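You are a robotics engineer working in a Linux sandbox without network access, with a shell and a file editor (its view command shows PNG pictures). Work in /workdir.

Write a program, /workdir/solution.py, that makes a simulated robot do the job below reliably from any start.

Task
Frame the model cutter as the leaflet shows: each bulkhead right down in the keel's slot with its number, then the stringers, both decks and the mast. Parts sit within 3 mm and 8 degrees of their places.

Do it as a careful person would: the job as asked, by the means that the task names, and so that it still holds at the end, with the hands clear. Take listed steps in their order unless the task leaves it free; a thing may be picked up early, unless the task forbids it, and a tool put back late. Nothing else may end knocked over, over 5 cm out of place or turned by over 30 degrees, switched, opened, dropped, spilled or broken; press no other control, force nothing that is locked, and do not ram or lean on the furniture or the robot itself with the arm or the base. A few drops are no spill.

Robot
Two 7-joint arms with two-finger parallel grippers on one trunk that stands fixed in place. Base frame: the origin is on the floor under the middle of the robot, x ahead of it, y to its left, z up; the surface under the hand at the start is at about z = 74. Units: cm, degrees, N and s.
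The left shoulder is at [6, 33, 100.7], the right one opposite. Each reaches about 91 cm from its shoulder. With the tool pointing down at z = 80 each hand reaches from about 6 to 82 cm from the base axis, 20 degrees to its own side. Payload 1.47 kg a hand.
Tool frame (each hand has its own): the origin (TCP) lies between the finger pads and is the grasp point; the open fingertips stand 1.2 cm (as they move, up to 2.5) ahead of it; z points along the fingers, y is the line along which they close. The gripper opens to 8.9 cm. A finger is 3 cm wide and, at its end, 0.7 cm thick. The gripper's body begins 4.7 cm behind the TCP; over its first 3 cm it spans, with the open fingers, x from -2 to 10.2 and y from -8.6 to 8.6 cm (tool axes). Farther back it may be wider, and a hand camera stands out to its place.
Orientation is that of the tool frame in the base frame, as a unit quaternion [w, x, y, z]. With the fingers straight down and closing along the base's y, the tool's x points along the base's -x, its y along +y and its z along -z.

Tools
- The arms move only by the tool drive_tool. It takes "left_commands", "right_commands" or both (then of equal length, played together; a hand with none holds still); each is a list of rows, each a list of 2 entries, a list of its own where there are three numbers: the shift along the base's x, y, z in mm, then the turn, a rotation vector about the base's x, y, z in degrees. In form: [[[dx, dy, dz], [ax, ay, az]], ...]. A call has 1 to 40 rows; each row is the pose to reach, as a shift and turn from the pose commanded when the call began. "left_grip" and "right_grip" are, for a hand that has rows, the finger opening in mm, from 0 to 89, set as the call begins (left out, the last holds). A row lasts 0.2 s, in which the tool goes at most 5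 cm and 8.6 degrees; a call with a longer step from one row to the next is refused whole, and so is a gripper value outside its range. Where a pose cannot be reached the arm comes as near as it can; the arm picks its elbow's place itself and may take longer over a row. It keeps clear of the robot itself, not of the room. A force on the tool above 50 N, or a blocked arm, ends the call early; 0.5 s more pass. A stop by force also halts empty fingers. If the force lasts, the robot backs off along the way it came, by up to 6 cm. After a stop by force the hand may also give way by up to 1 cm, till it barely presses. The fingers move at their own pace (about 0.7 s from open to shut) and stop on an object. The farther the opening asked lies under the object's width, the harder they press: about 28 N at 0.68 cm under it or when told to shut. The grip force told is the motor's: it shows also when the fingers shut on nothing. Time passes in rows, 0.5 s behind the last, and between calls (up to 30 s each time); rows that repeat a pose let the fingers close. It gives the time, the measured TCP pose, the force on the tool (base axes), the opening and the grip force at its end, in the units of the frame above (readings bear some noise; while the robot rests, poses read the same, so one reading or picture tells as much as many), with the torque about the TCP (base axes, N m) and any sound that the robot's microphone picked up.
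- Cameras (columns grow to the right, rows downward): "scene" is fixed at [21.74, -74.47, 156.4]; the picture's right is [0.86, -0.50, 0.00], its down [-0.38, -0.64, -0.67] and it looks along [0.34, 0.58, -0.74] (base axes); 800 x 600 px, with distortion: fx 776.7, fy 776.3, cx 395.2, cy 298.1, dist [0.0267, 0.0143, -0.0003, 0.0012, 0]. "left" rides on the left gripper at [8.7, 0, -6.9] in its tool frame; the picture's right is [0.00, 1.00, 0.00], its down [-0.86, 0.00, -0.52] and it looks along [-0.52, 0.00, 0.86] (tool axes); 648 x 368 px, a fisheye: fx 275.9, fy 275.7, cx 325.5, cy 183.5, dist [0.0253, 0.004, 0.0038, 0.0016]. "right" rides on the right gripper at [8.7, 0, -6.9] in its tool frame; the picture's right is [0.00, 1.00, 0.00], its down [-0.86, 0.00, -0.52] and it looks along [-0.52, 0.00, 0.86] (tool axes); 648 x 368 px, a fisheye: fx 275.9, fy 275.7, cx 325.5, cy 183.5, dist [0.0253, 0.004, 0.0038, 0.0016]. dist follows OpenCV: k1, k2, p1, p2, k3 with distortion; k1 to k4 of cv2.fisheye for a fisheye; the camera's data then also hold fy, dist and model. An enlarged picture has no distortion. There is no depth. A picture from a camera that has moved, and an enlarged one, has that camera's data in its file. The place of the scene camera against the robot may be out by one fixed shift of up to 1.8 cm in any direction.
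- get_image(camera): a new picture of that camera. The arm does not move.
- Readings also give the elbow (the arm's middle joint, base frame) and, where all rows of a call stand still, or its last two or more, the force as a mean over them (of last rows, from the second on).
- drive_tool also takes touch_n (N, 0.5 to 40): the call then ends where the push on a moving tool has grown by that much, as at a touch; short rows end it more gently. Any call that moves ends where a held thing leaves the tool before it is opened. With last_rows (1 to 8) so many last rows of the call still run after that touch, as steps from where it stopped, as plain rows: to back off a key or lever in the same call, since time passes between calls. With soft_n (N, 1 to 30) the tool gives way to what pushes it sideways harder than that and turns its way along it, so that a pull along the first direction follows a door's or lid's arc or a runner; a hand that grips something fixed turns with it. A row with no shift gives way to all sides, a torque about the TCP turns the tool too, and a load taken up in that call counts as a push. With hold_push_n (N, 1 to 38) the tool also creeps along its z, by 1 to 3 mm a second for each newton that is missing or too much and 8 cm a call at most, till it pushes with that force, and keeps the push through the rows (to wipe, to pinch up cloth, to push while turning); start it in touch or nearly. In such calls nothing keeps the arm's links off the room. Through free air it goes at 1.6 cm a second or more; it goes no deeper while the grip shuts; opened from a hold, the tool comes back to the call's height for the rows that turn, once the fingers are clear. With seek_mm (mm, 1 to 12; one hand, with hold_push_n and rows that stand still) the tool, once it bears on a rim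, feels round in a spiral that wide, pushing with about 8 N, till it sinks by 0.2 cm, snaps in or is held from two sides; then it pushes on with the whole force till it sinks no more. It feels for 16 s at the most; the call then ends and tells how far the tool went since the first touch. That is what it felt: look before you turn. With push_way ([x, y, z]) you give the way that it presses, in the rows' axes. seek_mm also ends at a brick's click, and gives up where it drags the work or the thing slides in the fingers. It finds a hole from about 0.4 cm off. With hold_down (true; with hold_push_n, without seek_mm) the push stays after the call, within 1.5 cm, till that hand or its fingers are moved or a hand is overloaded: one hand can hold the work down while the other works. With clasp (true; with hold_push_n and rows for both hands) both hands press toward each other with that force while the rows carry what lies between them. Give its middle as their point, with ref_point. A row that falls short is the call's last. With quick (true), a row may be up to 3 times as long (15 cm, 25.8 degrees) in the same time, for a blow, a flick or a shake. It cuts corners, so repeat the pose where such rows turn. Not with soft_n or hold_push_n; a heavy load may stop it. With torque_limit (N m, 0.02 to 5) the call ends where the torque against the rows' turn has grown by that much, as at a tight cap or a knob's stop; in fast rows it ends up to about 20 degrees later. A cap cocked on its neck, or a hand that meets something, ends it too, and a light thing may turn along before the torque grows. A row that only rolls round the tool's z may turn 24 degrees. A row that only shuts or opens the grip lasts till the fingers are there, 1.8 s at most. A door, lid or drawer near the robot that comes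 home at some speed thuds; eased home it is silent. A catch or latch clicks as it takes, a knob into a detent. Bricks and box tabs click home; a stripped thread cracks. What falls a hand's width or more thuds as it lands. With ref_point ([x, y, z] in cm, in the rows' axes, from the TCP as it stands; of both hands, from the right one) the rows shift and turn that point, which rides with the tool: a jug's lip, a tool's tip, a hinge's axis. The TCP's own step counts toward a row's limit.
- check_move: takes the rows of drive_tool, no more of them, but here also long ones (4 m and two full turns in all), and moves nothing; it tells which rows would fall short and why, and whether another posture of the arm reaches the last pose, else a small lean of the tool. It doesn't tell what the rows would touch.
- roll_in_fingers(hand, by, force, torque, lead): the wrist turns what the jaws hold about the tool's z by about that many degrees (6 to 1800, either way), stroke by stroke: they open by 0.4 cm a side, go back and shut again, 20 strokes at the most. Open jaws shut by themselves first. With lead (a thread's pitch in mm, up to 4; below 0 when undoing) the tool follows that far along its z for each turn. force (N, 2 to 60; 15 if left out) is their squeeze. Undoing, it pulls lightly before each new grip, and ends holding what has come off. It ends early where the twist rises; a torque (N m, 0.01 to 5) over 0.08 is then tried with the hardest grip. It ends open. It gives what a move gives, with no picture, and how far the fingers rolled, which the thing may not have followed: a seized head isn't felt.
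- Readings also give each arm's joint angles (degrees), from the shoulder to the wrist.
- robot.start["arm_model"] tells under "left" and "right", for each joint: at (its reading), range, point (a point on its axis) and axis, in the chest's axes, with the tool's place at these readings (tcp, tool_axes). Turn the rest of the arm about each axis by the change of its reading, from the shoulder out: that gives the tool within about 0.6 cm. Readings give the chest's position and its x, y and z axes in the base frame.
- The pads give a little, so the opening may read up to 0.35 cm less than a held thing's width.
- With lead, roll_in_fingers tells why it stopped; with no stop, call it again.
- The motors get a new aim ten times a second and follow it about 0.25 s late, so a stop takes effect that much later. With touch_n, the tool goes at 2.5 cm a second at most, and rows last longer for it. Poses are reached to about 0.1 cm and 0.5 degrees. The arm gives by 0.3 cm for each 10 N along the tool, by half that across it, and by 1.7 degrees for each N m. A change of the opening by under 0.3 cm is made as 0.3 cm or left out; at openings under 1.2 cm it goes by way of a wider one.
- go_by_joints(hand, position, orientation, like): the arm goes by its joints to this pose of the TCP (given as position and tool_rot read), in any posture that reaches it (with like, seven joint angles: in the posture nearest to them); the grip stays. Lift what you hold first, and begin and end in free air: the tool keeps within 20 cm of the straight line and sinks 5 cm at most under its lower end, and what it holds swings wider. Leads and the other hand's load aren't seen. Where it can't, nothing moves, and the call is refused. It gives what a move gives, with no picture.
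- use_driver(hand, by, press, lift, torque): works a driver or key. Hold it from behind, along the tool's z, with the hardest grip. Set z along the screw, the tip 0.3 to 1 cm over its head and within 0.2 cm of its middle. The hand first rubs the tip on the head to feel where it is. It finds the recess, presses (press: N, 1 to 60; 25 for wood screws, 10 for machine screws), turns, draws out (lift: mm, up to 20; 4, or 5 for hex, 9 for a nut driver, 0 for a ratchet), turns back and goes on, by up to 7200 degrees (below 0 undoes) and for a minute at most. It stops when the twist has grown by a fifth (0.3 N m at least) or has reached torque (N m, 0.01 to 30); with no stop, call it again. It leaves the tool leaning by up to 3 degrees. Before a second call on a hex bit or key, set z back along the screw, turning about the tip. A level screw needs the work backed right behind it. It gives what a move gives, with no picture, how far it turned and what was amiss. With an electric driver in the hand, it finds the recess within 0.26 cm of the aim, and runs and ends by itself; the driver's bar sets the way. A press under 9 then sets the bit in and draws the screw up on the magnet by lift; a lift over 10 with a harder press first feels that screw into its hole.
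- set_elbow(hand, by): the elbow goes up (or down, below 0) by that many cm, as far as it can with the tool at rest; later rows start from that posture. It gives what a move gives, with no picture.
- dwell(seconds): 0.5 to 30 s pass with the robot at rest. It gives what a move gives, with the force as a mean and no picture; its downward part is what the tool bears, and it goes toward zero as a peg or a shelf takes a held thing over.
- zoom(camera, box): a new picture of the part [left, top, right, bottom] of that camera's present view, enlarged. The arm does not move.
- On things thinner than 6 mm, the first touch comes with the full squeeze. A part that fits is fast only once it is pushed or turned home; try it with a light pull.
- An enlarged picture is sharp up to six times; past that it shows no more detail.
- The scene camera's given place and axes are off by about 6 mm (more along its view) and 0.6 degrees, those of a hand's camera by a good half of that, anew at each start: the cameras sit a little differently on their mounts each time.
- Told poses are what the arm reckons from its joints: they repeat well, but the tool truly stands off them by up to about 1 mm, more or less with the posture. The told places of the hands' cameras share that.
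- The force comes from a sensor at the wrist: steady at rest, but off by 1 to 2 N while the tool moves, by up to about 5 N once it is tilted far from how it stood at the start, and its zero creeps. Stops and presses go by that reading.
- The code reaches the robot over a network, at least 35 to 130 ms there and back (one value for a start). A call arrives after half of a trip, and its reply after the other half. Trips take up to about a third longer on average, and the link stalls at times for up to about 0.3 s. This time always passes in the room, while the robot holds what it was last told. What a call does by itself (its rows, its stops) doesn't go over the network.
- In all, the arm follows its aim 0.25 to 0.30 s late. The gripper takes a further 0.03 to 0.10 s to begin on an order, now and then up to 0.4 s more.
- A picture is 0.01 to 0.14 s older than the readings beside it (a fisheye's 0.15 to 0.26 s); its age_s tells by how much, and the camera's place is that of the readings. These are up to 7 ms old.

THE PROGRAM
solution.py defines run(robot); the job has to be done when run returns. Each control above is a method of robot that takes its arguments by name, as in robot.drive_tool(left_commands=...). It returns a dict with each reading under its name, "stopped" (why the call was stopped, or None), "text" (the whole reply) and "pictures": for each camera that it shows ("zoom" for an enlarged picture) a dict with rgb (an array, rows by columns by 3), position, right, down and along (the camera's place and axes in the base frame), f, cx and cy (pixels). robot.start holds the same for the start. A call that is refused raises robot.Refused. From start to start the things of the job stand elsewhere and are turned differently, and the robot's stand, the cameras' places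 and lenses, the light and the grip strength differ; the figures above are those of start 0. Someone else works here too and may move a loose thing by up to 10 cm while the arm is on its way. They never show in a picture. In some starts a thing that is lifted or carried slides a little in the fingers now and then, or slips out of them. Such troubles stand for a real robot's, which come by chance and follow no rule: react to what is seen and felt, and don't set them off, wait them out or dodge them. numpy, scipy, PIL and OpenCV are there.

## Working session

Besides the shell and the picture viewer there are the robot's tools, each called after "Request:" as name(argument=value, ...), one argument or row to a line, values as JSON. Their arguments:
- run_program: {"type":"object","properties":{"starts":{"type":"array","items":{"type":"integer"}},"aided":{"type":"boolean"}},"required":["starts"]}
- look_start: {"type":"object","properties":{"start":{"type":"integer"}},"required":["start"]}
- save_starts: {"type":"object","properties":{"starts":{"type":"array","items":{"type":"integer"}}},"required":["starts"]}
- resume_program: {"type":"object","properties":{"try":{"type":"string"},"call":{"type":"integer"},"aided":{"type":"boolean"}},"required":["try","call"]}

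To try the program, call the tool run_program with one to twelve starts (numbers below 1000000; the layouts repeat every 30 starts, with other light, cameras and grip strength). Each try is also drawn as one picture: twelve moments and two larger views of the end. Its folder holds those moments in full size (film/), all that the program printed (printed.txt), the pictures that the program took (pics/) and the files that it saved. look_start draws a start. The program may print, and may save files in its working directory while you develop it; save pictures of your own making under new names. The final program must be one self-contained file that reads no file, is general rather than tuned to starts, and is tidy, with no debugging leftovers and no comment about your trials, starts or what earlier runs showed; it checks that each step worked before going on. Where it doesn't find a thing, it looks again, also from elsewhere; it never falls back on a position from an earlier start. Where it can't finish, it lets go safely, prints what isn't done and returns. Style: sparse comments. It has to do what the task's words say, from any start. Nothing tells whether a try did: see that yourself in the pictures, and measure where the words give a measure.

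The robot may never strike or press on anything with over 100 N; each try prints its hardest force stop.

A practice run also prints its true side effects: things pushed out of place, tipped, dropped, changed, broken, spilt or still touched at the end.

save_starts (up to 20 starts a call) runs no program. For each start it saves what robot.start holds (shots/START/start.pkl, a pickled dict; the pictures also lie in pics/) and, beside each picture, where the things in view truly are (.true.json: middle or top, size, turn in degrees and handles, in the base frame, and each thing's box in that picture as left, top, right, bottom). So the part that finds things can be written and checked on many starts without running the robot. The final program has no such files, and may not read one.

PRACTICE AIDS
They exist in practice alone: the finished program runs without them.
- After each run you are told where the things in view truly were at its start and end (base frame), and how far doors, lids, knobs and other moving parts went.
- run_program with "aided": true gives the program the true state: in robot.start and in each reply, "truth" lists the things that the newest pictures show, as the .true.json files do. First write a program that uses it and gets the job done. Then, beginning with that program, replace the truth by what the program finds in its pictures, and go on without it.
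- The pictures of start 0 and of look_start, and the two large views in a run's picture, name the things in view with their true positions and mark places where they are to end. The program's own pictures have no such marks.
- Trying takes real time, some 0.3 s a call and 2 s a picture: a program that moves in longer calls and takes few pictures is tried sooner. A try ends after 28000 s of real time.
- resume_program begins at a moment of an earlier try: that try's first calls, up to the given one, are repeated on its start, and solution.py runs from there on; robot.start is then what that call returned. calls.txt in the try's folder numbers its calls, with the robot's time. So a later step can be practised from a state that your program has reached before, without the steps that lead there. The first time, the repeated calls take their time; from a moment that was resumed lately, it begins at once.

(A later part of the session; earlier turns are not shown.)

```bash
cd /workdir; cat src/c_view.py src/d_arm.py
```

```text
# ---------------------------------------------------------------- pictures and model fitting

LOOSE = vec(1.5, 1.5, 1.5, 12, 12, 12)


def sample(image, uv):
    uv = np.asarray(uv, np.float32)
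    count = uv.size // 2
    padded = np.zeros((-(-max(count, 1) // 1024) * 1024, 2), np.float32)
    padded[:count] = uv.reshape(-1, 2)
    values = cv2.remap(image, padded.reshape(-1, 1024, 2), None, cv2.INTER_LINEAR)
    return values.reshape(len(padded), -1)[:count].reshape(uv.shape[:-1] + image.shape[2:])


def pixels(lens, local):
    """Projects points given in the camera's frame."""
    if lens.get("model") == "fisheye":
        radius = np.hypot(local[..., 0], local[..., 1]) + 1e-9
        angle = np.arctan2(radius, local[..., 2])
        scale = angle * (1 + sum(k * angle ** (2 * n + 2) for n, k in enumerate(lens["dist"]))) / radius
    else:
        scale = 1 / np.maximum(local[..., 2], 1e-3)
    return np.stack([lens["cx"] + lens["f"] * local[..., 0] * scale,
                     lens["cy"] + lens.get("fy", lens["f"]) * local[..., 1] * scale], -1)


def redness(rgb):
    """High for mahogany; low for the mat, the table and the pale wood."""
    r, g, b = np.moveaxis(np.log(rgb + 6), -1, 0)
    return r - 1.6 * g + 0.6 * b


def warmth(rgb):
    """High for wood; low for the mat, for paper and for paint."""
    return np.log((rgb[..., 0] + 3) / (rgb[..., 2] + 3))


def timber(rgb, hues):
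    """Where the colour is that of wood with a redness in this range."""
    return (warmth(rgb) > 0.68) & (redness(rgb) > hues[0]) & (redness(rgb) < hues[1])


def camera_frame(picture):
    return frame_of(picture["position"], [picture["right"], picture["down"], picture["along"]])


class View:
    """One picture of a hand camera. `mount` is the camera's true pose in its told frame."""

    def __init__(self, picture, told, mount, screen):
        self.picture, self.told, self.mount, self.screen = picture, told, mount, screen
        self.rgb = picture["rgb"].astype(np.float32)
        smooth = cv2.GaussianBlur(self.rgb, (0, 0), 0.8)
        self.du = cv2.Scharr(smooth, cv2.CV_32F, 1, 0, scale=1 / 32)
        self.dv = cv2.Scharr(smooth, cv2.CV_32F, 0, 1, scale=1 / 32)
        self.grain = max(0.35, float(np.median(np.linalg.norm(self.du[::3, ::3], axis=2))))
        self.blanked = np.zeros(self.rgb.shape[:2], np.uint8)

    @property
    def pose(self):
        return self.told @ self.mount

    def project(self, points):
        return pixels(self.picture, apply(inverse(self.pose), points))

    def covers(self, uv, margin=5):
        rows, columns = self.rgb.shape[:2]
        inside = np.all((uv > margin) & (uv < (columns - 1 - margin, rows - 1 - margin)), -1)
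        if self.picture.get("model") == "fisheye":
            inside &= np.hypot(uv[..., 0] - self.picture["cx"], uv[..., 1] - self.picture["cy"]) < 0.46 * columns
        return inside & (sample(self.blanked, uv) == 0)

    def blank(self, shape):
        """Leaves the edges of this shape out of all later matching."""
        edges, _, _ = self.trace(shape, np.eye(4))
        starts, ends = (self.project(edges[:, 0] + side * edges[:, 1]).round().astype(int) for side in (-0.15, 0.15))
        for start, end in zip(starts.tolist(), ends.tolist()):
            cv2.line(self.blanked, start, end, 255, round(self.picture["f"] / 150))
        self.du[self.blanked > 0] = self.dv[self.blanked > 0] = 0

    def edges_of(self, hues):
        """The gradients beside wood of these hues, squared as complex numbers and in units of the grain."""
        wood = cv2.medianBlur(np.uint8(timber(cv2.blur(self.rgb, (3, 3)), hues)), 7)
        return ((self.du + 1j * self.dv) ** 2).sum(2) / self.grain ** 2 * cv2.dilate(wood, np.ones((7, 7), np.uint8))

    def shows(self, points, others=None):
        shown = self.covers(self.project(points))
        for screen in (self.screen, others):
            if screen is not None:
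                shown[shown] = ~screen.hides(points[shown], self.pose[:3, 3])
        return shown

    def trace(self, shape, pose, others=None):
        """The shape's edges that show here: their rows, pixels and normals in the picture."""
        edges = shape.seen(apply(inverse(pose), self.pose[:3, 3]))
        edges = edges[self.shows(apply(pose, lifted(edges)), others)]
        uv = self.project(apply(pose, edges[:, 0]))
        along = unit(self.project(apply(pose, edges[:, 0] + 0.01 * edges[:, 1])) - uv)
        return edges, uv, along[:, ::-1] * (1, -1)

    def strength(self, uv, normal):
        """Contrast across an edge of this direction, in units of the picture's grain."""
        du, dv = sample(self.du, uv), sample(self.dv, uv)
        nu, nv = normal[..., :1].astype(np.float32), normal[..., 1:].astype(np.float32)
        across = np.linalg.norm(du * nu + dv * nv, axis=-1)
        along = np.linalg.norm(dv * nu - du * nv, axis=-1)
        return np.maximum(across - along, 0) / self.grain

    def snap(self, uv, normal, reach):
        """How far along its normal each point is from an edge of the picture, and how clear that edge is."""
        steps = np.arange(-reach - 0.5, reach + 1, 0.5)
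        profile = self.strength(uv[:, None] + steps[:, None] * normal[:, None], normal[:, None])
        before, here, after = profile[:, :-2], profile[:, 1:-1], profile[:, 2:]
        clear = here ** 2 / (here ** 2 + 16) * ((here >= before) & (here > after) & (here > 2))
        rank = clear * (here + 1e-3) ** 0.25 * np.exp(-(steps[1:-1] / reach) ** 2)
        best = (np.arange(len(uv)), rank.argmax(1))
        fraction = 0.5 * (after - before)[best] / (2 * here - before - after + 1e-6)[best]
        return steps[1:-1][best[1]] + 0.5 * np.clip(fraction, -1, 1), clear[best]


def solve(residuals, x, prior, scale):
    """Robust Gauss-Newton; residuals(x) gives the misses in pixels and their weights."""
    for _ in range(5):
        miss, weight = residuals(x)
        slope = np.stack([(residuals(x + 1e-4 * e)[0] - miss) / 1e-4 for e in np.eye(len(x))], 1)
        weight = weight / (1 + (miss / scale) ** 2) ** 2 * 0.1
        normal = slope.T @ (slope * weight[:, None]) + np.diag(prior ** -2.0)
        x = x - np.linalg.solve(normal, slope.T @ (weight * miss) + x * prior ** -2.0)
    return x


def pairs(view, shape, pose, others, reach):
    edges, uv, normal = view.trace(shape, pose, others)
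    offset, weight = view.snap(uv, normal, reach)
    return edges[:, 0], normal, (uv * normal).sum(1) + offset, weight


def fit(views, shape, pose, freedom, others=None, reaches=(6, 3, 2)):
    """Moves the pose onto the pictures' edges; `freedom` is the spread allowed in each of its six ways."""
    freedom = np.asarray(freedom, float)
    ways = np.eye(6)[freedom > 0]
    x = np.zeros(len(ways))
    for reach in reaches:
        found = [pairs(view, shape, pose @ twist(x @ ways), others, reach) for view in views]

        def residuals(x):
            moved = pose @ twist(x @ ways)
            return (np.concatenate([(view.project(apply(moved, points)) * normal).sum(1) - target
                                    for view, (points, normal, target, _) in zip(views, found)]),
                    np.concatenate([weight for *_, weight in found]))

        x = solve(residuals, x, freedom[freedom > 0], reach / 2)
    return pose @ twist(x @ ways)


def support(views, shape, pose, others=None, within=1.0):
    """The share of the shape's edges that the pictures bear out, and how many were looked for."""
    hits = []
    for view in views:
        _, uv, normal = view.trace(shape, pose, others)
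        offset, weight = view.snap(uv, normal, max(within, 2))
        hits.append((np.abs(offset) < within) & (weight > 0.3))
    hits = np.concatenate(hits)
    return hits.sum() / max(len(hits), 30), len(hits)


def hand_eye(found, shape, pose):
    """The camera's mount and the shape's level pose that explain its fitted poses, and the mean miss in cm."""
    seen = [view.trace(shape, fitted)[0][::10, 0] for view, fitted in found]

    def misses(x):
        return np.concatenate([apply(view.told @ twist(x[:6]) @ inverse(view.pose) @ fitted, points)
                               - apply(pose @ flat(x[6], x[7], 0, x[8]), points)
                               for (view, fitted), points in zip(found, seen)])

    x = least_squares(lambda x: np.r_[misses(x).ravel(), 0.3 * x[:6]], np.zeros(9)).x
    return twist(x[:6]), pose @ flat(x[6], x[7], 0, x[8]), np.linalg.norm(misses(x), axis=1).mean()


def nearby(views, shape, pose, moves, others=None, count=3):
    """The poses, among these moves of the given one, whose edges lie best on the pictures'."""
    poses, places, strengths = pose @ np.array([twist(move) for move in moves]), [], []
    for view in views:
        edges, _, normal = view.trace(shape, pose, others)
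        some = slice(None, None, 1 + len(edges) // 250)
        points, normal = edges[some, 0], normal[some]
        uv = view.project(points @ poses[:, :3, :3].transpose(0, 2, 1) + poses[:, None, :3, 3])
        places.append(uv)
        strengths.append(np.max([view.strength(uv + side * normal, normal) for side in (-1.5, 0, 1.5)], 0))
    uv, strength = np.concatenate(places, 1), np.concatenate(strengths, 1)
    score, best = (strength / (strength + 6)).sum(1), []
    while len(best) < count and score.max() > 3:
        best.append(score.argmax())
        score[np.linalg.norm(uv - uv[best[-1]], axis=2).mean(1) < 4] = 0
    return [poses[k] for k in best] or [pose]


def match(views, shape, pose, moves, freedom, others=None, count=3, reaches=(6, 3, 2)):
    """The best fit that begins at one of these moves of the pose: its support and the pose."""
    guesses = nearby(views, shape, pose, moves, others, count)
    poses = [fit(views, shape, guess, freedom, others, reaches) for guess in guesses]
    return max(((support(views, shape, pose, others)[0], pose) for pose in poses), key=first_item)


def settle(views, shape, pose, moves, freedom, others=None, reaches=(6, 3, 2)):
    """Like `match`, but it leaves the given pose only for a clearly better one."""
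    still = match(views, shape, pose, np.zeros((1, 6)), freedom, others, 1, reaches)
    moved = match(views, shape, pose, moves, freedom, others, 4, reaches)
    return moved if moved[0] > still[0] + 0.06 else still


def lattice(*ways):
    """All moves made of one value for each of the six ways."""
    return np.array(list(itertools.product(*[np.atleast_1d(way) for way in ways])), float)


def spread(limit, step):
    return np.arange(-round(limit / step), round(limit / step) + 1) * step


def edge_maps(image):
    """How clearly an edge runs through each cell, for normals 15 degrees apart."""
    dx, dy = (cv2.Scharr(image, cv2.CV_32F, *way, scale=1 / 32) for way in ((0, 1), (1, 0)))
    xx, xy, yy = (dx * dx).sum(2), (dx * dy).sum(2), (dy * dy).sum(2)
    maps = []
    for angle in np.radians(np.arange(0, 180, 15)):
        c, s = float(np.cos(angle)), float(np.sin(angle))
        across = np.abs(xx * c * c + 2 * xy * c * s + yy * s * s)
        strength = np.maximum(np.sqrt(across) - 1.5 * np.sqrt(np.abs(xx + yy - across)), 0)
        clear = cv2.dilate(strength / (strength + 8), np.ones((2, 2), np.uint8))
        maps.append(clear - 0.5 * cv2.blur(clear, (15, 15)))
    return maps * 2


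def mahogany_maps(image, cell):
    """How clearly mahogany ends in each cell, for outward normals 15 degrees apart."""
    red = cv2.GaussianBlur(redness(image), (0, 0), 0.7)
    maps = []
    for angle in np.radians(np.arange(0, 360, 15)):
        inside, outside = (cv2.warpAffine(red, np.c_[np.eye(2), offset / cell * vec(np.sin(angle), np.cos(angle))],
                                          red.shape[::-1]) for offset in (0.4, -0.9))
        maps.append(np.tanh((inside - outside) / 0.15))
    return maps


def sweep(view, shape, rest, region, others=None, count=5):
    """Likely poses of a shape that lies as `rest`, anywhere in the region and turned any way."""
    lying = Shape().add(shape, rest)
    edges = lying.edges[(lying.edges[:, 2:, 2].max(1) > 0.99) & ~lying.hides(lifted(lying.edges), 1000 * Z)]
    normals = np.cross(edges[:, 1], Z)
    normals *= np.where((normals * edges[:, 2:].sum(1)).sum(1) < 0, -1, 1)[:, None]
    chosen = np.random.default_rng(0).permutation(len(edges))
    if shape.mahogany:
        chosen = chosen[~lying.hides((edges[:, 0] + normals)[chosen] * (1, 1, 0), 1000 * Z)]
    points, normals = edges[chosen[:120], 0], normals[chosen[:120]]
    radius = np.linalg.norm(points[:, :2], axis=1).max()
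    cell = np.clip(radius / 40, 0.17, 0.4)
    rim = int(radius / cell) + 2
    xs, ys = (np.arange(low - rim * cell, high + rim * cell, cell) for low, high in region)
    bands, maps = np.round(points[:, 2] / 0.8), {}
    for band in set(bands):
        ground = np.stack(np.broadcast_arrays(xs[:, None], ys[None], np.median(points[bands == band, 2])), -1)
        image = cv2.GaussianBlur(sample(view.rgb, view.project(ground)), (0, 0), 0.5)
        coarse = ground[1::3, 1::3]
        free = view.shows(coarse.reshape(-1, 3), others).reshape(coarse.shape[:2]).astype(np.float32)
        free = cv2.resize(cv2.erode(free, np.ones((3, 3), np.uint8)), image.shape[1::-1])
        maps[band] = [layer * free for layer in (mahogany_maps(image, cell) if shape.mahogany else edge_maps(image))]
    size = len(xs) - 2 * rim, len(ys) - 2 * rim
    peaks = []
    for yaw in np.arange(0, 360, np.degrees(2 * cell / radius)):
        corners = np.round(apply(turn(Z, yaw), points)[:, :2] / cell).astype(int) + rim
        bins = np.round((np.degrees(np.arctan2(normals[:, 1], normals[:, 0])) + yaw) / 15).astype(int) % 24
        score = np.zeros(size, np.float32)
        for (i, j), band, k in zip(corners, bands, bins):
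            score += maps[band][k][i:i + size[0], j:j + size[1]]
        for _ in range(3):
            i, j = np.unravel_index(score.argmax(), size)
            peaks.append((score[i, j] / len(points), xs[i + rim], ys[j + rim], yaw))
            score[max(i - rim, 0):i + rim, max(j - rim, 0):j + rim] = 0
    best = []
    for score, x, y, yaw in sorted(peaks, reverse=True):
        if len(best) < count and all(np.hypot(x - a, y - b) > radius or abs(wrap(yaw - c)) > 20 for _, a, b, c in best):
            best.append((score, x, y, yaw))
    return [(score, flat(x, y, 0, yaw) @ rest) for score, x, y, yaw in best]


def sphere(count, symmetries):
    """Directions all round, without those from which a shape with these symmetries looks the same."""
    k = np.arange(count) + 0.5
    z = 1 - 2 * k / count
    kept = np.zeros((0, 3))
    for direction in np.c_[np.sqrt(1 - z * z) * np.cos(2.4 * k), np.sqrt(1 - z * z) * np.sin(2.4 * k), z]:
        if all((kept @ symmetry[:3, :3] @ direction).max(initial=-1) < 1 - 3.5 / count for symmetry in symmetries):
            kept = np.r_[kept, [direction]]
    return kept


def clear_edges(view, hues, uv, size):
    """How clearly an edge of such wood runs within `size` pixels of these, for normals 15 degrees apart."""
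< truncated lines 302-339 >
...s[-1])
        points, normals = local[some] @ (1, 1j, 0) * distance / (distance + local[some, 2]), 1j * along[some]
        bulk = (0.5 + cv2.contourArea(cv2.convexHull(np.float32(local[:, :2]))) / radius ** 2) ** 0.3
        for roll in np.arange(0, 360, np.clip(45 / radius, 3, 12)):
            spin = np.exp(1j * np.radians(roll))
            layers = [maps[k] for k in np.round(np.angle(normals * spin, deg=True) / 15).astype(int) % 12]
            for far, ((rows, columns), possible) in ranges.items():
                cells = points * spin / far / cell + (rim + rows.start + 0.5) + 1j * (rim + columns.start + 0.5)
                score = np.zeros(possible.shape, np.int16)
                for layer, i, j in zip(layers, cells.real.astype(int).tolist(), cells.imag.astype(int).tolist()):
                    score += layer[i:i + len(score), j:j + score.shape[1]]
                score *= possible
                best = np.unravel_index(score.argmax(), score.shape)
                peaks.append((score[best] * bulk, rays[rows, columns][best], far, roll, facing))
    poses = []
    for _, ray, far, roll, facing in sorted(peaks, key=first_item, reverse=True)[:3000]:
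        pose = turned(camera, swivel(camera[:3, 2], ray)) @ shift(z=far) @ turn(Z, roll) @ facing @ shift(*-middle)
        alike = [other for known_ray, other in poses if known_ray @ ray > np.cos(1.5 / distance)]
        if len(alike) < 5 and all(gap(pose, other)[1] > 25 for other in alike):
            poses.append((ray, pose))
        if len(poses) == count:
            break
    return [pose for _, pose in poses]


def evidence(views, shape, pose, others, within=1.5):
    share, count = support(views, shape, pose, others, within)
    return (share - 0.3) * count


def plate_poses(views, part, point, others):
    """Poses of a plate, lying any way round, that pictures from several sides may agree on."""
    shape = part.shape
    for view in views:
        poses = [fit([view], shape, pose, LOOSE, None, (12, 6, 3)) for pose in scan(view, part, point)]
        for pose in sorted(poses, key=lambda pose: -evidence([view], shape, pose, None))[:6]:
            ray = pose[:3, :3].T @ unit(apply(pose, part.middle) - view.pose[:3, 3])
            for other in views:
                if other is not view:
                    guess = nearby([other], shape, pose, spread(4, 0.1)[:, None] * np.r_[ray, 0, 0, 0], None, 1)[0]
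                    yield fit(views, shape, guess, LOOSE, others, (12, 6, 3, 2))


class Strips:
    """How clearly a strip of wood runs along each line of an enlarged picture, by the line's angle and offset."""

    def __init__(self, view, hues, halves):
        self.view, self.centre, self.reach = view, (len(view.rgb) - 1) / 2 * (1 + 1j), len(view.rgb)
        gradients = view.edges_of(hues)
        v, u = np.nonzero(np.abs(gradients) > 9)
        points, gradients = u + 1j * v - self.centre, gradients[v, u]
        sizes, votes = np.abs(gradients), np.zeros((720, 2 * self.reach), np.float32)
        for k, spin in enumerate(np.exp(-1j * np.radians(np.arange(720) / 2))):
            near = (gradients * spin ** 2).real > 0.96 * sizes
            offsets = np.round((points[near] * spin).real).astype(int) + self.reach
            votes[k] = np.bincount(offsets, sizes[near] / (sizes[near] + 25), 2 * self.reach)
        self.score = np.max([np.minimum(np.roll(votes, half, 1), np.roll(votes, -half, 1)) for half in halves], 0)
        self.score = cv2.GaussianBlur(self.score, (0, 0), 1)

    def along(self, starts, ends):
        """The scores of the lines through these pairs of points in space."""
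        a, b = (self.view.project(points) @ (1, 1j) - self.centre for points in (starts, ends))
        angle = np.angle(1j * (b - a)) % (2 * np.pi)
        return sample(self.score, np.stack([(a * np.exp(-1j * angle)).real + self.reach, 2 * np.degrees(angle)], -1))

    def best(self, count):
        """The clearest strips, each as two rays from the camera."""
        score, lens = self.score[:360].copy(), self.view.picture
        for _ in range(count):
            angle, offset = np.unravel_index(score.argmax(), score.shape)
            score[max(angle - 5, 0):angle + 6, max(offset - 7, 0):offset + 8] = 0
            ends = self.centre + (offset - self.reach + 1j * vec(-150, 150)) * np.exp(1j * np.radians(angle / 2))
            yield np.c_[ends.real - lens["cx"], ends.imag - lens["cy"], [lens["f"]] * 2] @ self.view.pose[:3, :3].T


def rod_poses(views, part, point, others):
    """Poses of a rod, lying any way round, that pictures from several sides may agree on."""
    shape, axis, strips, lines = part.shape, part.axis, [], []
    for view in views:
        scale = view.picture["f"] / np.linalg.norm(point - view.pose[:3, 3])
        strips.append(Strips(view, part.hues, range(int(0.3 * scale), int(1.0 * scale))))
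    for own in strips:
        eye, heights = own.view.pose[:3, 3], TABLE + np.arange(-3, 15, 0.15)
        for rays in own.best(12):
            starts, ends = np.broadcast_arrays(*[(eye + np.outer((heights - eye[2]) / ray[2], ray)).reshape(form)
                                                 for ray, form in zip(rays, ((-1, 1, 3), (1, -1, 3)))])
            score = np.sum([np.sqrt(strip.along(starts, ends)) for strip in strips], 0)
            best = np.unravel_index(score.argmax(), score.shape)
            lines.append((score[best], starts[best], unit(ends[best] - starts[best])))
    tried = []
    for _, start, way in sorted(lines, key=first_item, reverse=True):
        line = frame_of(start + (point - start) @ way * way, [way, unit(np.cross(Z, way)), unit(Z - way[2] * way)])
        if len(tried) < 10 and all(np.abs(apply(inverse(line), ends)[:, 1:]).max() > 0.4 for ends in tried):
            tried.append(apply(line, [-6 * X, 6 * X]))
            for spin in (np.eye(4), turn(Z, 180) if part.painted.any() else turn(X, 90)):
                pose = line @ spin @ swivel(axis, X) @ shift(*-part.middle)
                for within in (5, 1.5):
                    pose = max((pose @ shift(*x * axis) for x in spread(15, 1.5)),
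                               key=lambda pose: evidence(views, shape, pose, None, within))
                    pose = fit(views, shape, pose, LOOSE * (1 - np.r_[axis, 0, 0, 0]), others, (8, 4))
                pose = nearby(views, shape, pose, spread(2.5, 0.05)[:, None] * np.r_[axis, 0, 0, 0], others, 1)[0]
                yield fit(views, shape, pose, LOOSE, others, (6, 3, 2))


# ---------------------------------------------------------------- the arms

class Trouble(Exception):
    """A step has not worked."""


class NoWay(Trouble):
    """A move cannot be made from here."""


class Lost(Trouble):
    """A part does not show anywhere on the bench."""


class Chain:
    """An arm's joints. The third stays at zero, which keeps the elbow up."""

    def __init__(self, model, chest):
        self.rest = np.array(model["at"])
        self.limits = np.array(model["range"])
        self.points = apply(chest, model["point"])
        self.axes = unit(np.array(model["axis"]) @ chest[:3, :3].T)
        self.tool = chest @ frame_of(model["tcp"], model["tool_axes"])

    def forward(self, angles):
        pose, points, axes = np.eye(4), [], []
        for point, axis, change in zip(self.points, self.axes, angles - self.rest):
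            points.append(apply(pose, point))
            axes.append(pose[:3, :3] @ axis)
            step = turn(axis, change)
            step[:3, 3] = point - step[:3, :3] @ point
            pose = pose @ step
        return pose @ self.tool, np.array(points), np.array(axes)

    def posture(self, goal):
        """Joint angles for this pose of the tool, or None where the arm would be near a limit."""
        shoulder = self.points[0]
        wrist = goal[:3, 3] - 24.7 * goal[:3, 2] - shoulder
        if np.linalg.norm(wrist) > 73:
            return None
        angles = vec(-np.sign(shoulder[1]) * heading(wrist), 10, 0, 100, 0, 70, 0)
        free = [0, 1, 3, 4, 5, 6]
        for step in range(40):
            pose, points, axes = self.forward(angles)
            error = np.r_[goal[:3, 3] - pose[:3, 3], 20 * np.radians(rotvec(goal @ inverse(pose)))]
            if step == 0:
                angles[6] += np.degrees(error[3:] @ axes[6] / 20)
                continue
            if np.abs(error).max() < 0.02:
                angles[6] = wrap(angles[6])
                room = np.minimum(angles - self.limits[:, 0], self.limits[:, 1] - angles)
                return angles if room.min() > 8 and angles[3] > 32 else None
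            slope = np.hstack([np.cross(axes, pose[:3, 3] - points), 20 * axes]).T[:, free]
            change = np.degrees(np.linalg.solve(slope.T @ slope + 0.5 * np.eye(6), slope.T @ error))
            angles[free] += change * min(1, 20 / np.abs(change).max())
        return None


def downward(yaw, lean=0.0):
    """Fingers down; a lean above zero swings them away from the camera's side."""
    return turn(Z, yaw) @ turn(Y, 180 - lean)


def tip_length(opening):
    """How far the fingers end ahead of the TCP; they swing on links."""
    return np.sqrt(5.5 ** 2 - (opening / 2 - 0.9) ** 2) - 3.0


def hand_boxes(opening):
    """The hand as boxes in the tool frame: rows of lower and upper corners."""
    tip, inner = tip_length(opening), opening / 2
    boxes = [((-2, -inner - 4.4, -7.7), (10.2, inner + 4.4, -4.7)), ((-4.5, -6.5, -30), (12, 6.5, -7.7))]
    for width, back, front in ((0.72, tip - 0.7, tip), (1.3, tip - 3.2, tip - 0.6), (3.0, tip - 5, tip - 3.2),
                               (4.4, -4.7, tip - 5)):
        boxes += [((-1.55, inner, back), (1.55, inner + width, front)),
                  ((-1.55, -inner - width, back), (1.55, -inner, front))]
    return np.array(boxes)


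def blocks(boxes):
    shape = Shape()
    for low, high in boxes:
        shape.block(rectangle(low[0], high[0], low[1], high[1]), low[2], high[2])
    return shape


class Arm:
    def __init__(self, robot, side, readings):
        self.robot, self.side, self.readings = robot, side, readings
        chest = frame_of(readings["chest position"], readings["chest axes"])
        self.chain = Chain(readings["arm_model"][side], chest)
        self.shoulder, self.mount = self.chain.points[0], np.eye(4)
        self.aim = self.pose
        self.lens = readings["pictures"][side]
        self.eye = inverse(self.pose) @ camera_frame(self.lens)

    @property
    def pose(self):
        w, x, y, z = self.readings[self.side + "_tool_rot"]
        return frame_of(self.readings[self.side + "_position"], Rotation.from_quat([x, y, z, w]).as_matrix().T)

    @property
    def angles(self):
        return np.array(self.readings[self.side + "_joint angles"])

    @property
    def opening(self):
        return self.readings[self.side + "_gripper_width"]

    @property
    def force(self):
        return np.array(self.readings[self.side + "_ft_force"])

    @property
    def holding(self):
        return self.opening > 0.15

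    def reaches(self, *poses):
        return all(self.chain.posture(pose) is not None for pose in poses)

    def call(self, control, **arguments):
        try:
            reply = getattr(self.robot, control)(**arguments)
        except self.robot.Refused as refusal:
            raise NoWay(f"the robot refused a move: {refusal}") from refusal
        self.readings.update(reply)
        return reply

    def drive(self, rows, goal, opening=None, **options):
        """Plays rows of six numbers and tells why they stopped, if they did."""
        options[self.side + "_commands"] = [[(10 * row[:3]).tolist(), row[3:].tolist()] for row in rows]
        if opening is not None:
            options[self.side + "_grip"] = float(np.clip(10 * opening, 0, 89))
        stopped = self.call("drive_tool", **options)["stopped"]
        distance, angle = gap(self.pose, goal)
        self.aim = self.pose if stopped or distance > 0.3 or angle > 1.5 else goal
        return stopped

    def move(self, goal, pace=2.5, settle=2, **options):
        """Goes straight to the pose, by `pace` cm a row."""
        while True:
            start = self.aim
            change = np.r_[goal[:3, 3] - start[:3, 3], rotvec(goal @ inverse(start))]
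            count = int(np.ceil(max(np.linalg.norm(change[:3]) / pace, np.linalg.norm(change[3:]) / 7, 1)))
            rows = [change * k / count for k in range(1, count + 1)]
            if count + settle <= 40:
                return self.drive(rows + [change] * settle, goal, **options)
            stopped = self.drive(rows[:30], shift(*rows[29][:3]) @ turned(start, turn(rows[29][3:])), **options)
            if stopped:
                return stopped

    def grip(self, opening):
        return self.drive([np.zeros(6)] * 2, self.aim, opening)

    def swing(self, goal, angles):
        """Goes to the pose by the joints, through free air; a wide arc is taken in two legs."""
        postures = np.linspace(self.angles, angles, 9)
        path = np.array([self.chain.forward(posture)[0][:3, 3] for posture in postures])
        bulge = np.linalg.norm(path - np.linspace(path[0], path[-1], 9), axis=1).max()
        if bulge > 16 or path[:, 2].min() < path[[0, -1], 2].min() - 3.5:
            return self.swing(self.chain.forward(postures[4])[0], postures[4]) or self.swing(goal, angles)
        x, y, z, w = Rotation.from_matrix(goal[:3, :3]).as_quat().tolist()
        stopped = self.call("go_by_joints", hand=self.side, position=goal[:3, 3].tolist(), orientation=[w, x, y, z],
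                            like=angles.tolist())["stopped"]
        self.aim = self.pose if stopped or gap(self.pose, goal)[0] > 0.3 else goal
        return stopped

    def facing(self, point, distance, attitude):
        """The pose of the tool, turned as `attitude`, that has the point in the middle of the picture."""
        return shift(*(point - attitude[:3, :3] @ apply(self.eye, distance * Z))) @ turned(np.eye(4), attitude)

    def look(self, points=None):
        """A picture, enlarged to these points if there are any."""
        if points is None:
            picture = self.call("get_image", camera=self.side)["pictures"][self.side]
        else:
            uv = pixels(self.lens, apply(inverse(self.pose @ self.eye @ self.mount), points))
            rows, columns = self.lens["rgb"].shape[:2]
            half = np.clip(np.ptp(uv, axis=0).max() / 2 + 12, 60, 150)
            middle = np.clip((uv.min(0) + uv.max(0)) / 2, half, (columns - half, rows - half))
            box = np.r_[middle - half, middle + half].astype(int).tolist()
            picture = self.call("zoom", camera=self.side, box=box)["pictures"]["zoom"]
        fingers = blocks(hand_boxes(self.opening)[2:] + ((-0.1, -0.06, 0), (0.1, 0.06, 0.1)))
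        told = camera_frame(picture)
        told[:3, 3] += self.pose[:3, 3] - (told @ inverse(self.eye))[:3, 3]
        return View(picture, told, self.mount, Shape().add(fingers, self.pose))
```

```bash
cd /workdir; cat src/e_things.py src/f_bench.py
```

```text
# ---------------------------------------------------------------- things and how they can be held

class Thing:
    """`offset` is its pose on its holder (an arm, the rack or the keel), or in the base frame if it has none."""

    def __init__(self, name, shape):
        self.name, self.shape = name, shape
        self.cloud, self.corners = shape.surface(), shape.corners()
        self.middle = (self.corners.min(0) + self.corners.max(0)) / 2
        self.holder = self.offset = self.last_seen = None

    @property
    def pose(self):
        return self.offset if self.holder is None else self.holder.pose @ self.offset

    @property
    def centre(self):
        return apply(self.pose, self.middle)

    def put(self, pose, holder=None):
        self.holder, self.offset = holder, pose if holder is None else inverse(holder.pose) @ pose

    def lose(self):
        if self.offset is not None:
            self.last_seen, self.holder, self.offset = self.centre, None, None


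class Part(Thing):
    """`seats` are its poses on the keel. On the way in it can catch up to `mouth` above; under `slack` it drops home."""

    def __init__(self, name, shape, grips, seats, symmetries, hues, mouth, slack=0.0, axis=None):
        super().__init__(name, shape)
        self.grips = [grip for grip in grips if clearance(hand_boxes(grip.width + 0.3), grip.tool, self.cloud) > 0.05]
        self.seats, self.symmetries, self.mouth, self.slack, self.axis = seats, symmetries, mouth, slack, axis
        self.hues, self.painted = hues, np.zeros(len(self.cloud), bool)
        self.haunts, self.gripped = [], None
        self.in_doubt, self.measured, self.attempts, self.blocked = False, False, 0, 0

    def fits(self, place, pose):
        """Whether the part, at this pose, is as good as in that place."""
        angle = gap(place, pose)[1] if len(self.symmetries) <= 4 else angle_between(place[:3, 2], pose[:3, 2])
        return np.linalg.norm(apply(place, self.middle) - apply(pose, self.middle)) < 0.25 and angle < 4


class Grip:
    """A pose of the tool in the part's frame, the width between the fingers, and how poor a hold that is."""

    def __init__(self, tool, width, cost=0.0):
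        self.tool, self.width, self.cost = tool, width, cost


def grips_at(tips, approach, closing, width, leans=(0,), cost=0.0):
    """Grips whose fingers come along `approach`, or lean from it, and end at this point of the part."""
    frame = frame_of(tips, [np.cross(closing, approach), closing, approach])
    return [Grip(frame @ shift(z=-1.5 * abs(np.sin(np.radians(lean)))) @ turn(Z, flip) @ turn(Y, lean)
                 @ shift(z=-tip_length(width)), width, cost + abs(lean) / 30) for flip in (0, 180) for lean in leans]


def face_grips(shape, middle, step, depths):
    """Grips by the faces of the shape's first prism, from all round its rim."""
    frame, outline, low, high = shape.solids[0]
    hull, grips = cv2.convexHull(np.float32(outline)), []
    for angle, aside in itertools.product(range(0, 360, step), (0, 2.6, -2.6)):
        across, inward, normal = (frame @ turn(Z, angle))[:3, :3].T
        line = middle + aside * across + spread(7, 0.05)[:, None] * inward
        line = line[[cv2.pointPolygonTest(hull, point, False) >= 0 for point in apply(inverse(frame), line)[:, :2]]]
        for depth in depths:
            if 0.05 * len(line) > depth + 0.3:
                grips += grips_at(line[0] + depth * inward, inward, normal, high - low,
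                                  cost=0.7 * (3.3 - depth) + 0.6 * abs(aside))
    return grips


def edge_grips(shape, middle):
    """Grips across the shape's first prism, wherever the fingers meet its rim squarely and opposite each other."""
    frame, _, low, high = shape.solids[0]
    points, grips = shape.surface(0.12), []
    points = points[np.abs((points - middle) @ frame[:3, 2]) < (high - low) / 2] - middle
    for angle, aside in itertools.product(range(0, 180, 15), spread(3.3, 1.1)):
        across, closing, normal = (frame @ turn(Z, angle))[:3, :3].T
        x, y = points @ across - aside, points @ closing
        pads, wider = np.abs(x) < 1.45, np.abs(x) < 1.95
        near, far = y[pads].min(initial=9), y[pads].max(initial=-9)
        if not 3 < far - near < 8:
            continue
        slant = 2 * max(near - y[wider].min(), y[wider].max() - far)
        skew = np.abs(x[pads & (y < near + 0.03), None] - x[pads & (y > far - 0.03)]).min() / (far - near)
        if slant < 0.5 and skew < 0.2:
            centre = middle + aside * across + (near + far) / 2 * closing
            cost = 1.5 + 0.3 * abs(aside) + 5 * slant + 10 * skew + 0.5 * (angle % 90 > 0)
            for side in (normal, -normal):
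                grips += grips_at(centre + side, side, closing, far - near, (0, 20, -20, 40, -40), cost)
                grips += grips_at(centre + ((high - low) / 2 - 0.03) * side, side, closing, far - near, cost=cost + 1)
    return grips


PALE, RED, MIXED = (-1, 0.24), (0.14, 1), (-1, 1)
LEANS = (0, 12, -12, 24, -24, 40, -40)
UPRIGHT = [np.eye(4), turn(Z, 180)]


def bulkhead(number):
    shape, middle = bulkhead_shape(number), vec(0, 0, -2.7)
    grips = face_grips(shape, middle, 15, (3.3, 2.6, 1.9, 1.2)) + edge_grips(shape, middle)
    seat = flat(slot_of(number), 0, DECK_LEVEL, 90)
    return Part(f"bulkhead {number}", shape, grips, [seat], UPRIGHT, PALE, BULKHEADS[number][1] - 2.2, 1.45)


def stringer(name):
    grips = []
    for x, side in itertools.product((2, -2, 6, -6), (1, -1)):
        grips += grips_at((x, 0, 0.7 + 0.55 * side), side * Z, Y, 0.8, LEANS, abs(x) / 3)
        grips += grips_at((x, 0.3 * side, 0.7), side * Y, Z, 1.4, LEANS, abs(x) / 3)
    seats = [shift(0, y, DECK_LEVEL - 0.7) for y in (2.8, -2.8)]
    symmetries = UPRIGHT + [about(0.7 * Z, turn(axis, 180)) for axis in (X, Y)]
    return Part(name, stringer_shape(), grips, seats, symmetries, RED, 0.7, axis=X)


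def deck(name, half_outline, house, middle):
    shape = deck_shape(half_outline, house)
    grips = grips_at((house, 0, 0.45), -Z, Y, 2.8, LEANS) + grips_at((house, 0, 0.45), -Z, X, 3.7, LEANS, 0.5)
    grips += edge_grips(shape, 0.15 * Z) + face_grips(shape, 0.15 * Z, 30, (2.0, 1.2))
    return Part(name, shape, grips, [shift(middle, 0, DECK_LEVEL)], [np.eye(4)], MIXED, 0.6)


def mast():
    symmetries, grips = [turn(Z, yaw) for yaw in range(0, 360, 45)], []
    for outward, closing, _ in [symmetry[:3, :3].T for symmetry in symmetries]:
        grips += grips_at((0, 0, 9.3), -Z, closing, 0.8, (0, 12, 24, 40))
        for height, depth in itertools.product((7.5, 10, 4.5), (0.33, 1.2)):
            grips += grips_at(height * Z - depth * outward, -outward, closing, 0.8, (0, 25, -25, 45, -45),
                              2 - depth + abs(height - 7.5) / 4)
    part = Part("mast", mast_shape(), grips, [shift(-2, 0, 7.0)], symmetries, PALE, 1.6, axis=Z)
    part.painted = part.cloud[:, 2] > 12.6
    return part


def together(things, edges=False):
    shape = Shape()
    for thing in things:
        shape.add(thing.shape, thing.pose, edges)
    return shape


def level(pose, z=TABLE):
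    return flat(pose[0, 3], pose[1, 3], z, heading(pose[:3, 0]))


def around(point, distance):
    return point + distance * np.r_[np.eye(3), -np.eye(3)]


def clearance(boxes, pose, points):
    """How far the nearest of the points is from boxes that are given in the frame `pose`."""
    local = apply(inverse(pose), points)
    local = local[np.all((local > boxes[:, 0].min(0) - 3) & (local < boxes[:, 1].max(0) + 3), 1), None]
    return np.maximum(boxes[:, 0] - local, local - boxes[:, 1]).max(2).min(initial=3)


def separation(boxes, pose, other_boxes, other_pose):
    """How far apart two sets of boxes are, at the least."""
    ours, theirs = pose[:3, :3].T, other_pose[:3, :3].T
    axes = np.r_[ours, theirs, np.cross(ours[:, None], theirs).reshape(9, 3)]
    axes = unit(axes[np.linalg.norm(axes, axis=1) > 1e-3])
    apart = np.abs((apply(pose, boxes.mean(1))[:, None] - apply(other_pose, other_boxes.mean(1))) @ axes.T)
    spans = (np.ptp(boxes, axis=1) @ np.abs(ours @ axes.T))[:, None] + np.ptp(other_boxes, axis=1) @ np.abs(theirs @ axes.T)
    return (apart - spans / 2).max(2).min()


def box_corners(boxes):
    return np.stack([boxes[:, ends, range(3)] for ends in itertools.product((0, 1), repeat=3)]).reshape(-1, 3)


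# ---------------------------------------------------------------- the bench, and moving about over it

CRUISE = TABLE + 17
DETOURS = sorted(itertools.product((0, 3, 7, 12), (0, 4, -4, 9, -9), (0, 7)), key=lambda way: np.abs(way).sum())


class Bench:
    def __init__(self, robot):
        readings = dict(robot.start)
        self.right, self.left = self.arms = [Arm(robot, side, readings) for side in ("right", "left")]
        self.keel, self.rack = Thing("keel", keel_shape()), Thing("rack", rack_shape())
        self.bulkheads = [bulkhead(number) for number in BULKHEADS]
        self.stringers = [stringer("first stringer"), stringer("second stringer")]
        self.decks = [deck("fore deck", [(-3.7, 0.8), (-1.1, 2.5), (3.7, 3.8)], 1.75, -14.9),
                      deck("aft deck", [(-3.5, 4.4), (1.3, 3.4), (3.5, 2.6)], -1.55, 14.7)]
        self.mast = mast()
        self.parts = self.bulkheads + self.stringers + self.decks + [self.mast]
        self.ground = None

    def other(self, arm):
        return self.left if arm is self.right else self.right

    def nearer_arm(self, point):
        return min(self.arms, key=lambda arm: np.linalg.norm(point - arm.shoulder) - 15 * (arm is self.right))

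    def known(self, *but):
        return [thing for thing in [self.keel, self.rack] + self.parts if thing.offset is not None and thing not in but]

    def on(self, holder):
        return [part for part in self.parts if part.holder is holder]

    def places(self, part):
        """The poses on the keel that are open to the part."""
        filled = [apply(other.offset, other.middle) for other in self.on(self.keel) if other is not part]
        return [seat @ symmetry for seat in part.seats for symmetry in part.symmetries
                if all(np.linalg.norm(apply(seat, part.middle) - middle) > 1 for middle in filled)]

    def obstacles(self, *but):
        standing = [thing for thing in self.known(*but) if thing.holder not in self.arms]
        return np.concatenate([np.zeros((0, 3))] + [apply(thing.pose, thing.cloud) for thing in standing])

    def scenery(self, arm, *but):
        """All that can hide something from this arm's camera, as one shape."""
        other = self.other(arm)
        return together(self.known(*but)).add(blocks(hand_boxes(other.opening)), other.pose)

    def lookalikes(self, part):
        """The edges of known things that the part's colour does not rule out."""
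        if part.hues is PALE:
            return together(self.known(part, self.rack), edges=True)
        return together(self.known(part), edges=True).add(rack_seams(), self.rack.pose)

    def outline(self, arm):
        """The hand and its load as boxes in the tool frame."""
        loads = [apply(part.offset, part.corners) for part in self.on(arm)]
        return np.concatenate([hand_boxes(arm.opening)] + [[(load.min(0), load.max(0))] for load in loads])

    def overreach(self, points):
        """How far the points go into the room behind the keel, where the leaflets stand."""
        if self.keel.offset is None:
            return -np.inf
        return np.max(points[..., 0] - self.keel.pose[0, 3] - 12 - 0.45 * (points[..., 2] - TABLE))

    def aloft(self, points):
        """Whether the points are over whatever else may stand on the bench."""
        return points[:, 2].min() > CRUISE - 3.5 and self.overreach(points) < 1.5

    def room(self, arm, pose, points):
        """How far the hand and its load would be, at this pose, from the points and from the other hand."""
        boxes, other = self.outline(arm), self.other(arm)
        return min(clearance(boxes, pose, points), separation(boxes, pose, self.outline(other), other.pose))

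    def gates(self, arm, pose, points):
        """Poses in free air with a straight way to this one, and the arm's postures there; the nearest first."""
        corners = apply(pose, box_corners(self.outline(arm)))
        lift, inward = max(CRUISE - corners[:, 2].min(), 0), unit((arm.shoulder - pose[:3, 3]) * (1, 1, 0))
        tight = min(self.room(arm, pose, points) - 0.05, 0.8)
        for up, nearer, back in DETOURS:
            move = (lift + up) * Z + nearer * inward - back * pose[:3, 2]
            move -= max(self.overreach(corners + move) + 0.5, 0) * X
            gate = shift(*move) @ pose
            if self.room(arm, gate, points) > 2:
                angles = arm.angles if gap(gate, arm.aim)[0] < 0.1 and pose is arm.aim else arm.chain.posture(gate)
                if angles is not None and all(self.room(arm, shift(*share * move) @ pose, points) >= tight
                                              for share in np.linspace(0.15, 0.9, 6)):
                    yield gate, angles

    def route(self, arm, goal):
        """Two gates with a free swing between them."""
        points, corners = self.obstacles(), box_corners(self.outline(arm))
        ends = self.gates(arm, arm.aim, points), self.gates(arm, goal, points)
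        starts, stops = [], []
        for count in (1, 3, 12):
            starts += itertools.islice(ends[0], count)
            stops += itertools.islice(ends[1], count)
            for (start, first), (stop, last) in itertools.product(starts, stops):
                path = (arm.chain.forward(first + share * (last - first))[0] for share in np.linspace(0.04, 0.96, 24))
                if all(self.aloft(apply(pose, corners)) and self.room(arm, pose, points) > 1.8 for pose in path):
                    return start, stop, last
        raise NoWay(f"there is no free way for the {arm.side} arm")

    def fly(self, arm, goal):
        distance, angle = gap(arm.aim, goal)
        if distance < 2 and angle < 10:
            stopped = arm.move(goal, touch_n=10)
        else:
            start, stop, angles = self.route(arm, goal)
            stopped = gap(start, arm.aim)[0] > 0.1 and arm.move(start, settle=0)
            stopped = stopped or arm.swing(stop, angles) or arm.move(goal)
        if stopped or gap(arm.pose, goal)[0] > 0.5:
            note('short', stopped, show(inverse(goal) @ arm.pose), arm.angles)  # dev
            raise Trouble(f"the {arm.side} arm did not get to its goal")

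    def travel(self, arm, goal):
        """Takes the hand and its load to the pose, over everything on the bench."""
        try:
            self.fly(arm, goal)
        except NoWay as trouble:
            note('detour', trouble)  # dev
            self.fly(arm, shift(44, np.sign(arm.shoulder[1]) * 22, TABLE + 36) @ downward(180))
            self.fly(arm, goal)

    def park(self, arm):
        rest = shift(38, np.sign(arm.shoulder[1]) * 44, TABLE + 34) @ downward(180)
        if gap(arm.pose, rest)[0] > 2:
            self.travel(arm, rest)

    def take_turn(self, arm):
        if not self.on(self.other(arm)):
            self.park(self.other(arm))

    def viewpoint(self, arm, point, distance, yaws, lean=0):
        """Brings the camera to face the point, with the first of these yaws that the arm can take."""
        self.take_turn(arm)
        if arm.opening < 8.5 and not self.on(arm):
            arm.grip(8.9)
        outward, points = unit((point - arm.shoulder) * (1, 1, 0)), self.obstacles()
        corners, tries = box_corners(self.outline(arm)), 0
        for tilt, yaw in itertools.product((0, 12, -12, 24, 36), yaws):
            pose = arm.facing(point, distance, turn(np.cross(outward, Z), tilt) @ downward(yaw, lean))
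            if tries < 3 and self.aloft(apply(pose, corners)) and self.room(arm, pose, points) > 2 and arm.reaches(pose):
                tries += 1
                with contextlib.suppress(Trouble):
                    self.travel(arm, pose)
                if np.all(gap(arm.pose, pose) < vec(5, 12)):
                    return True
        return False
```

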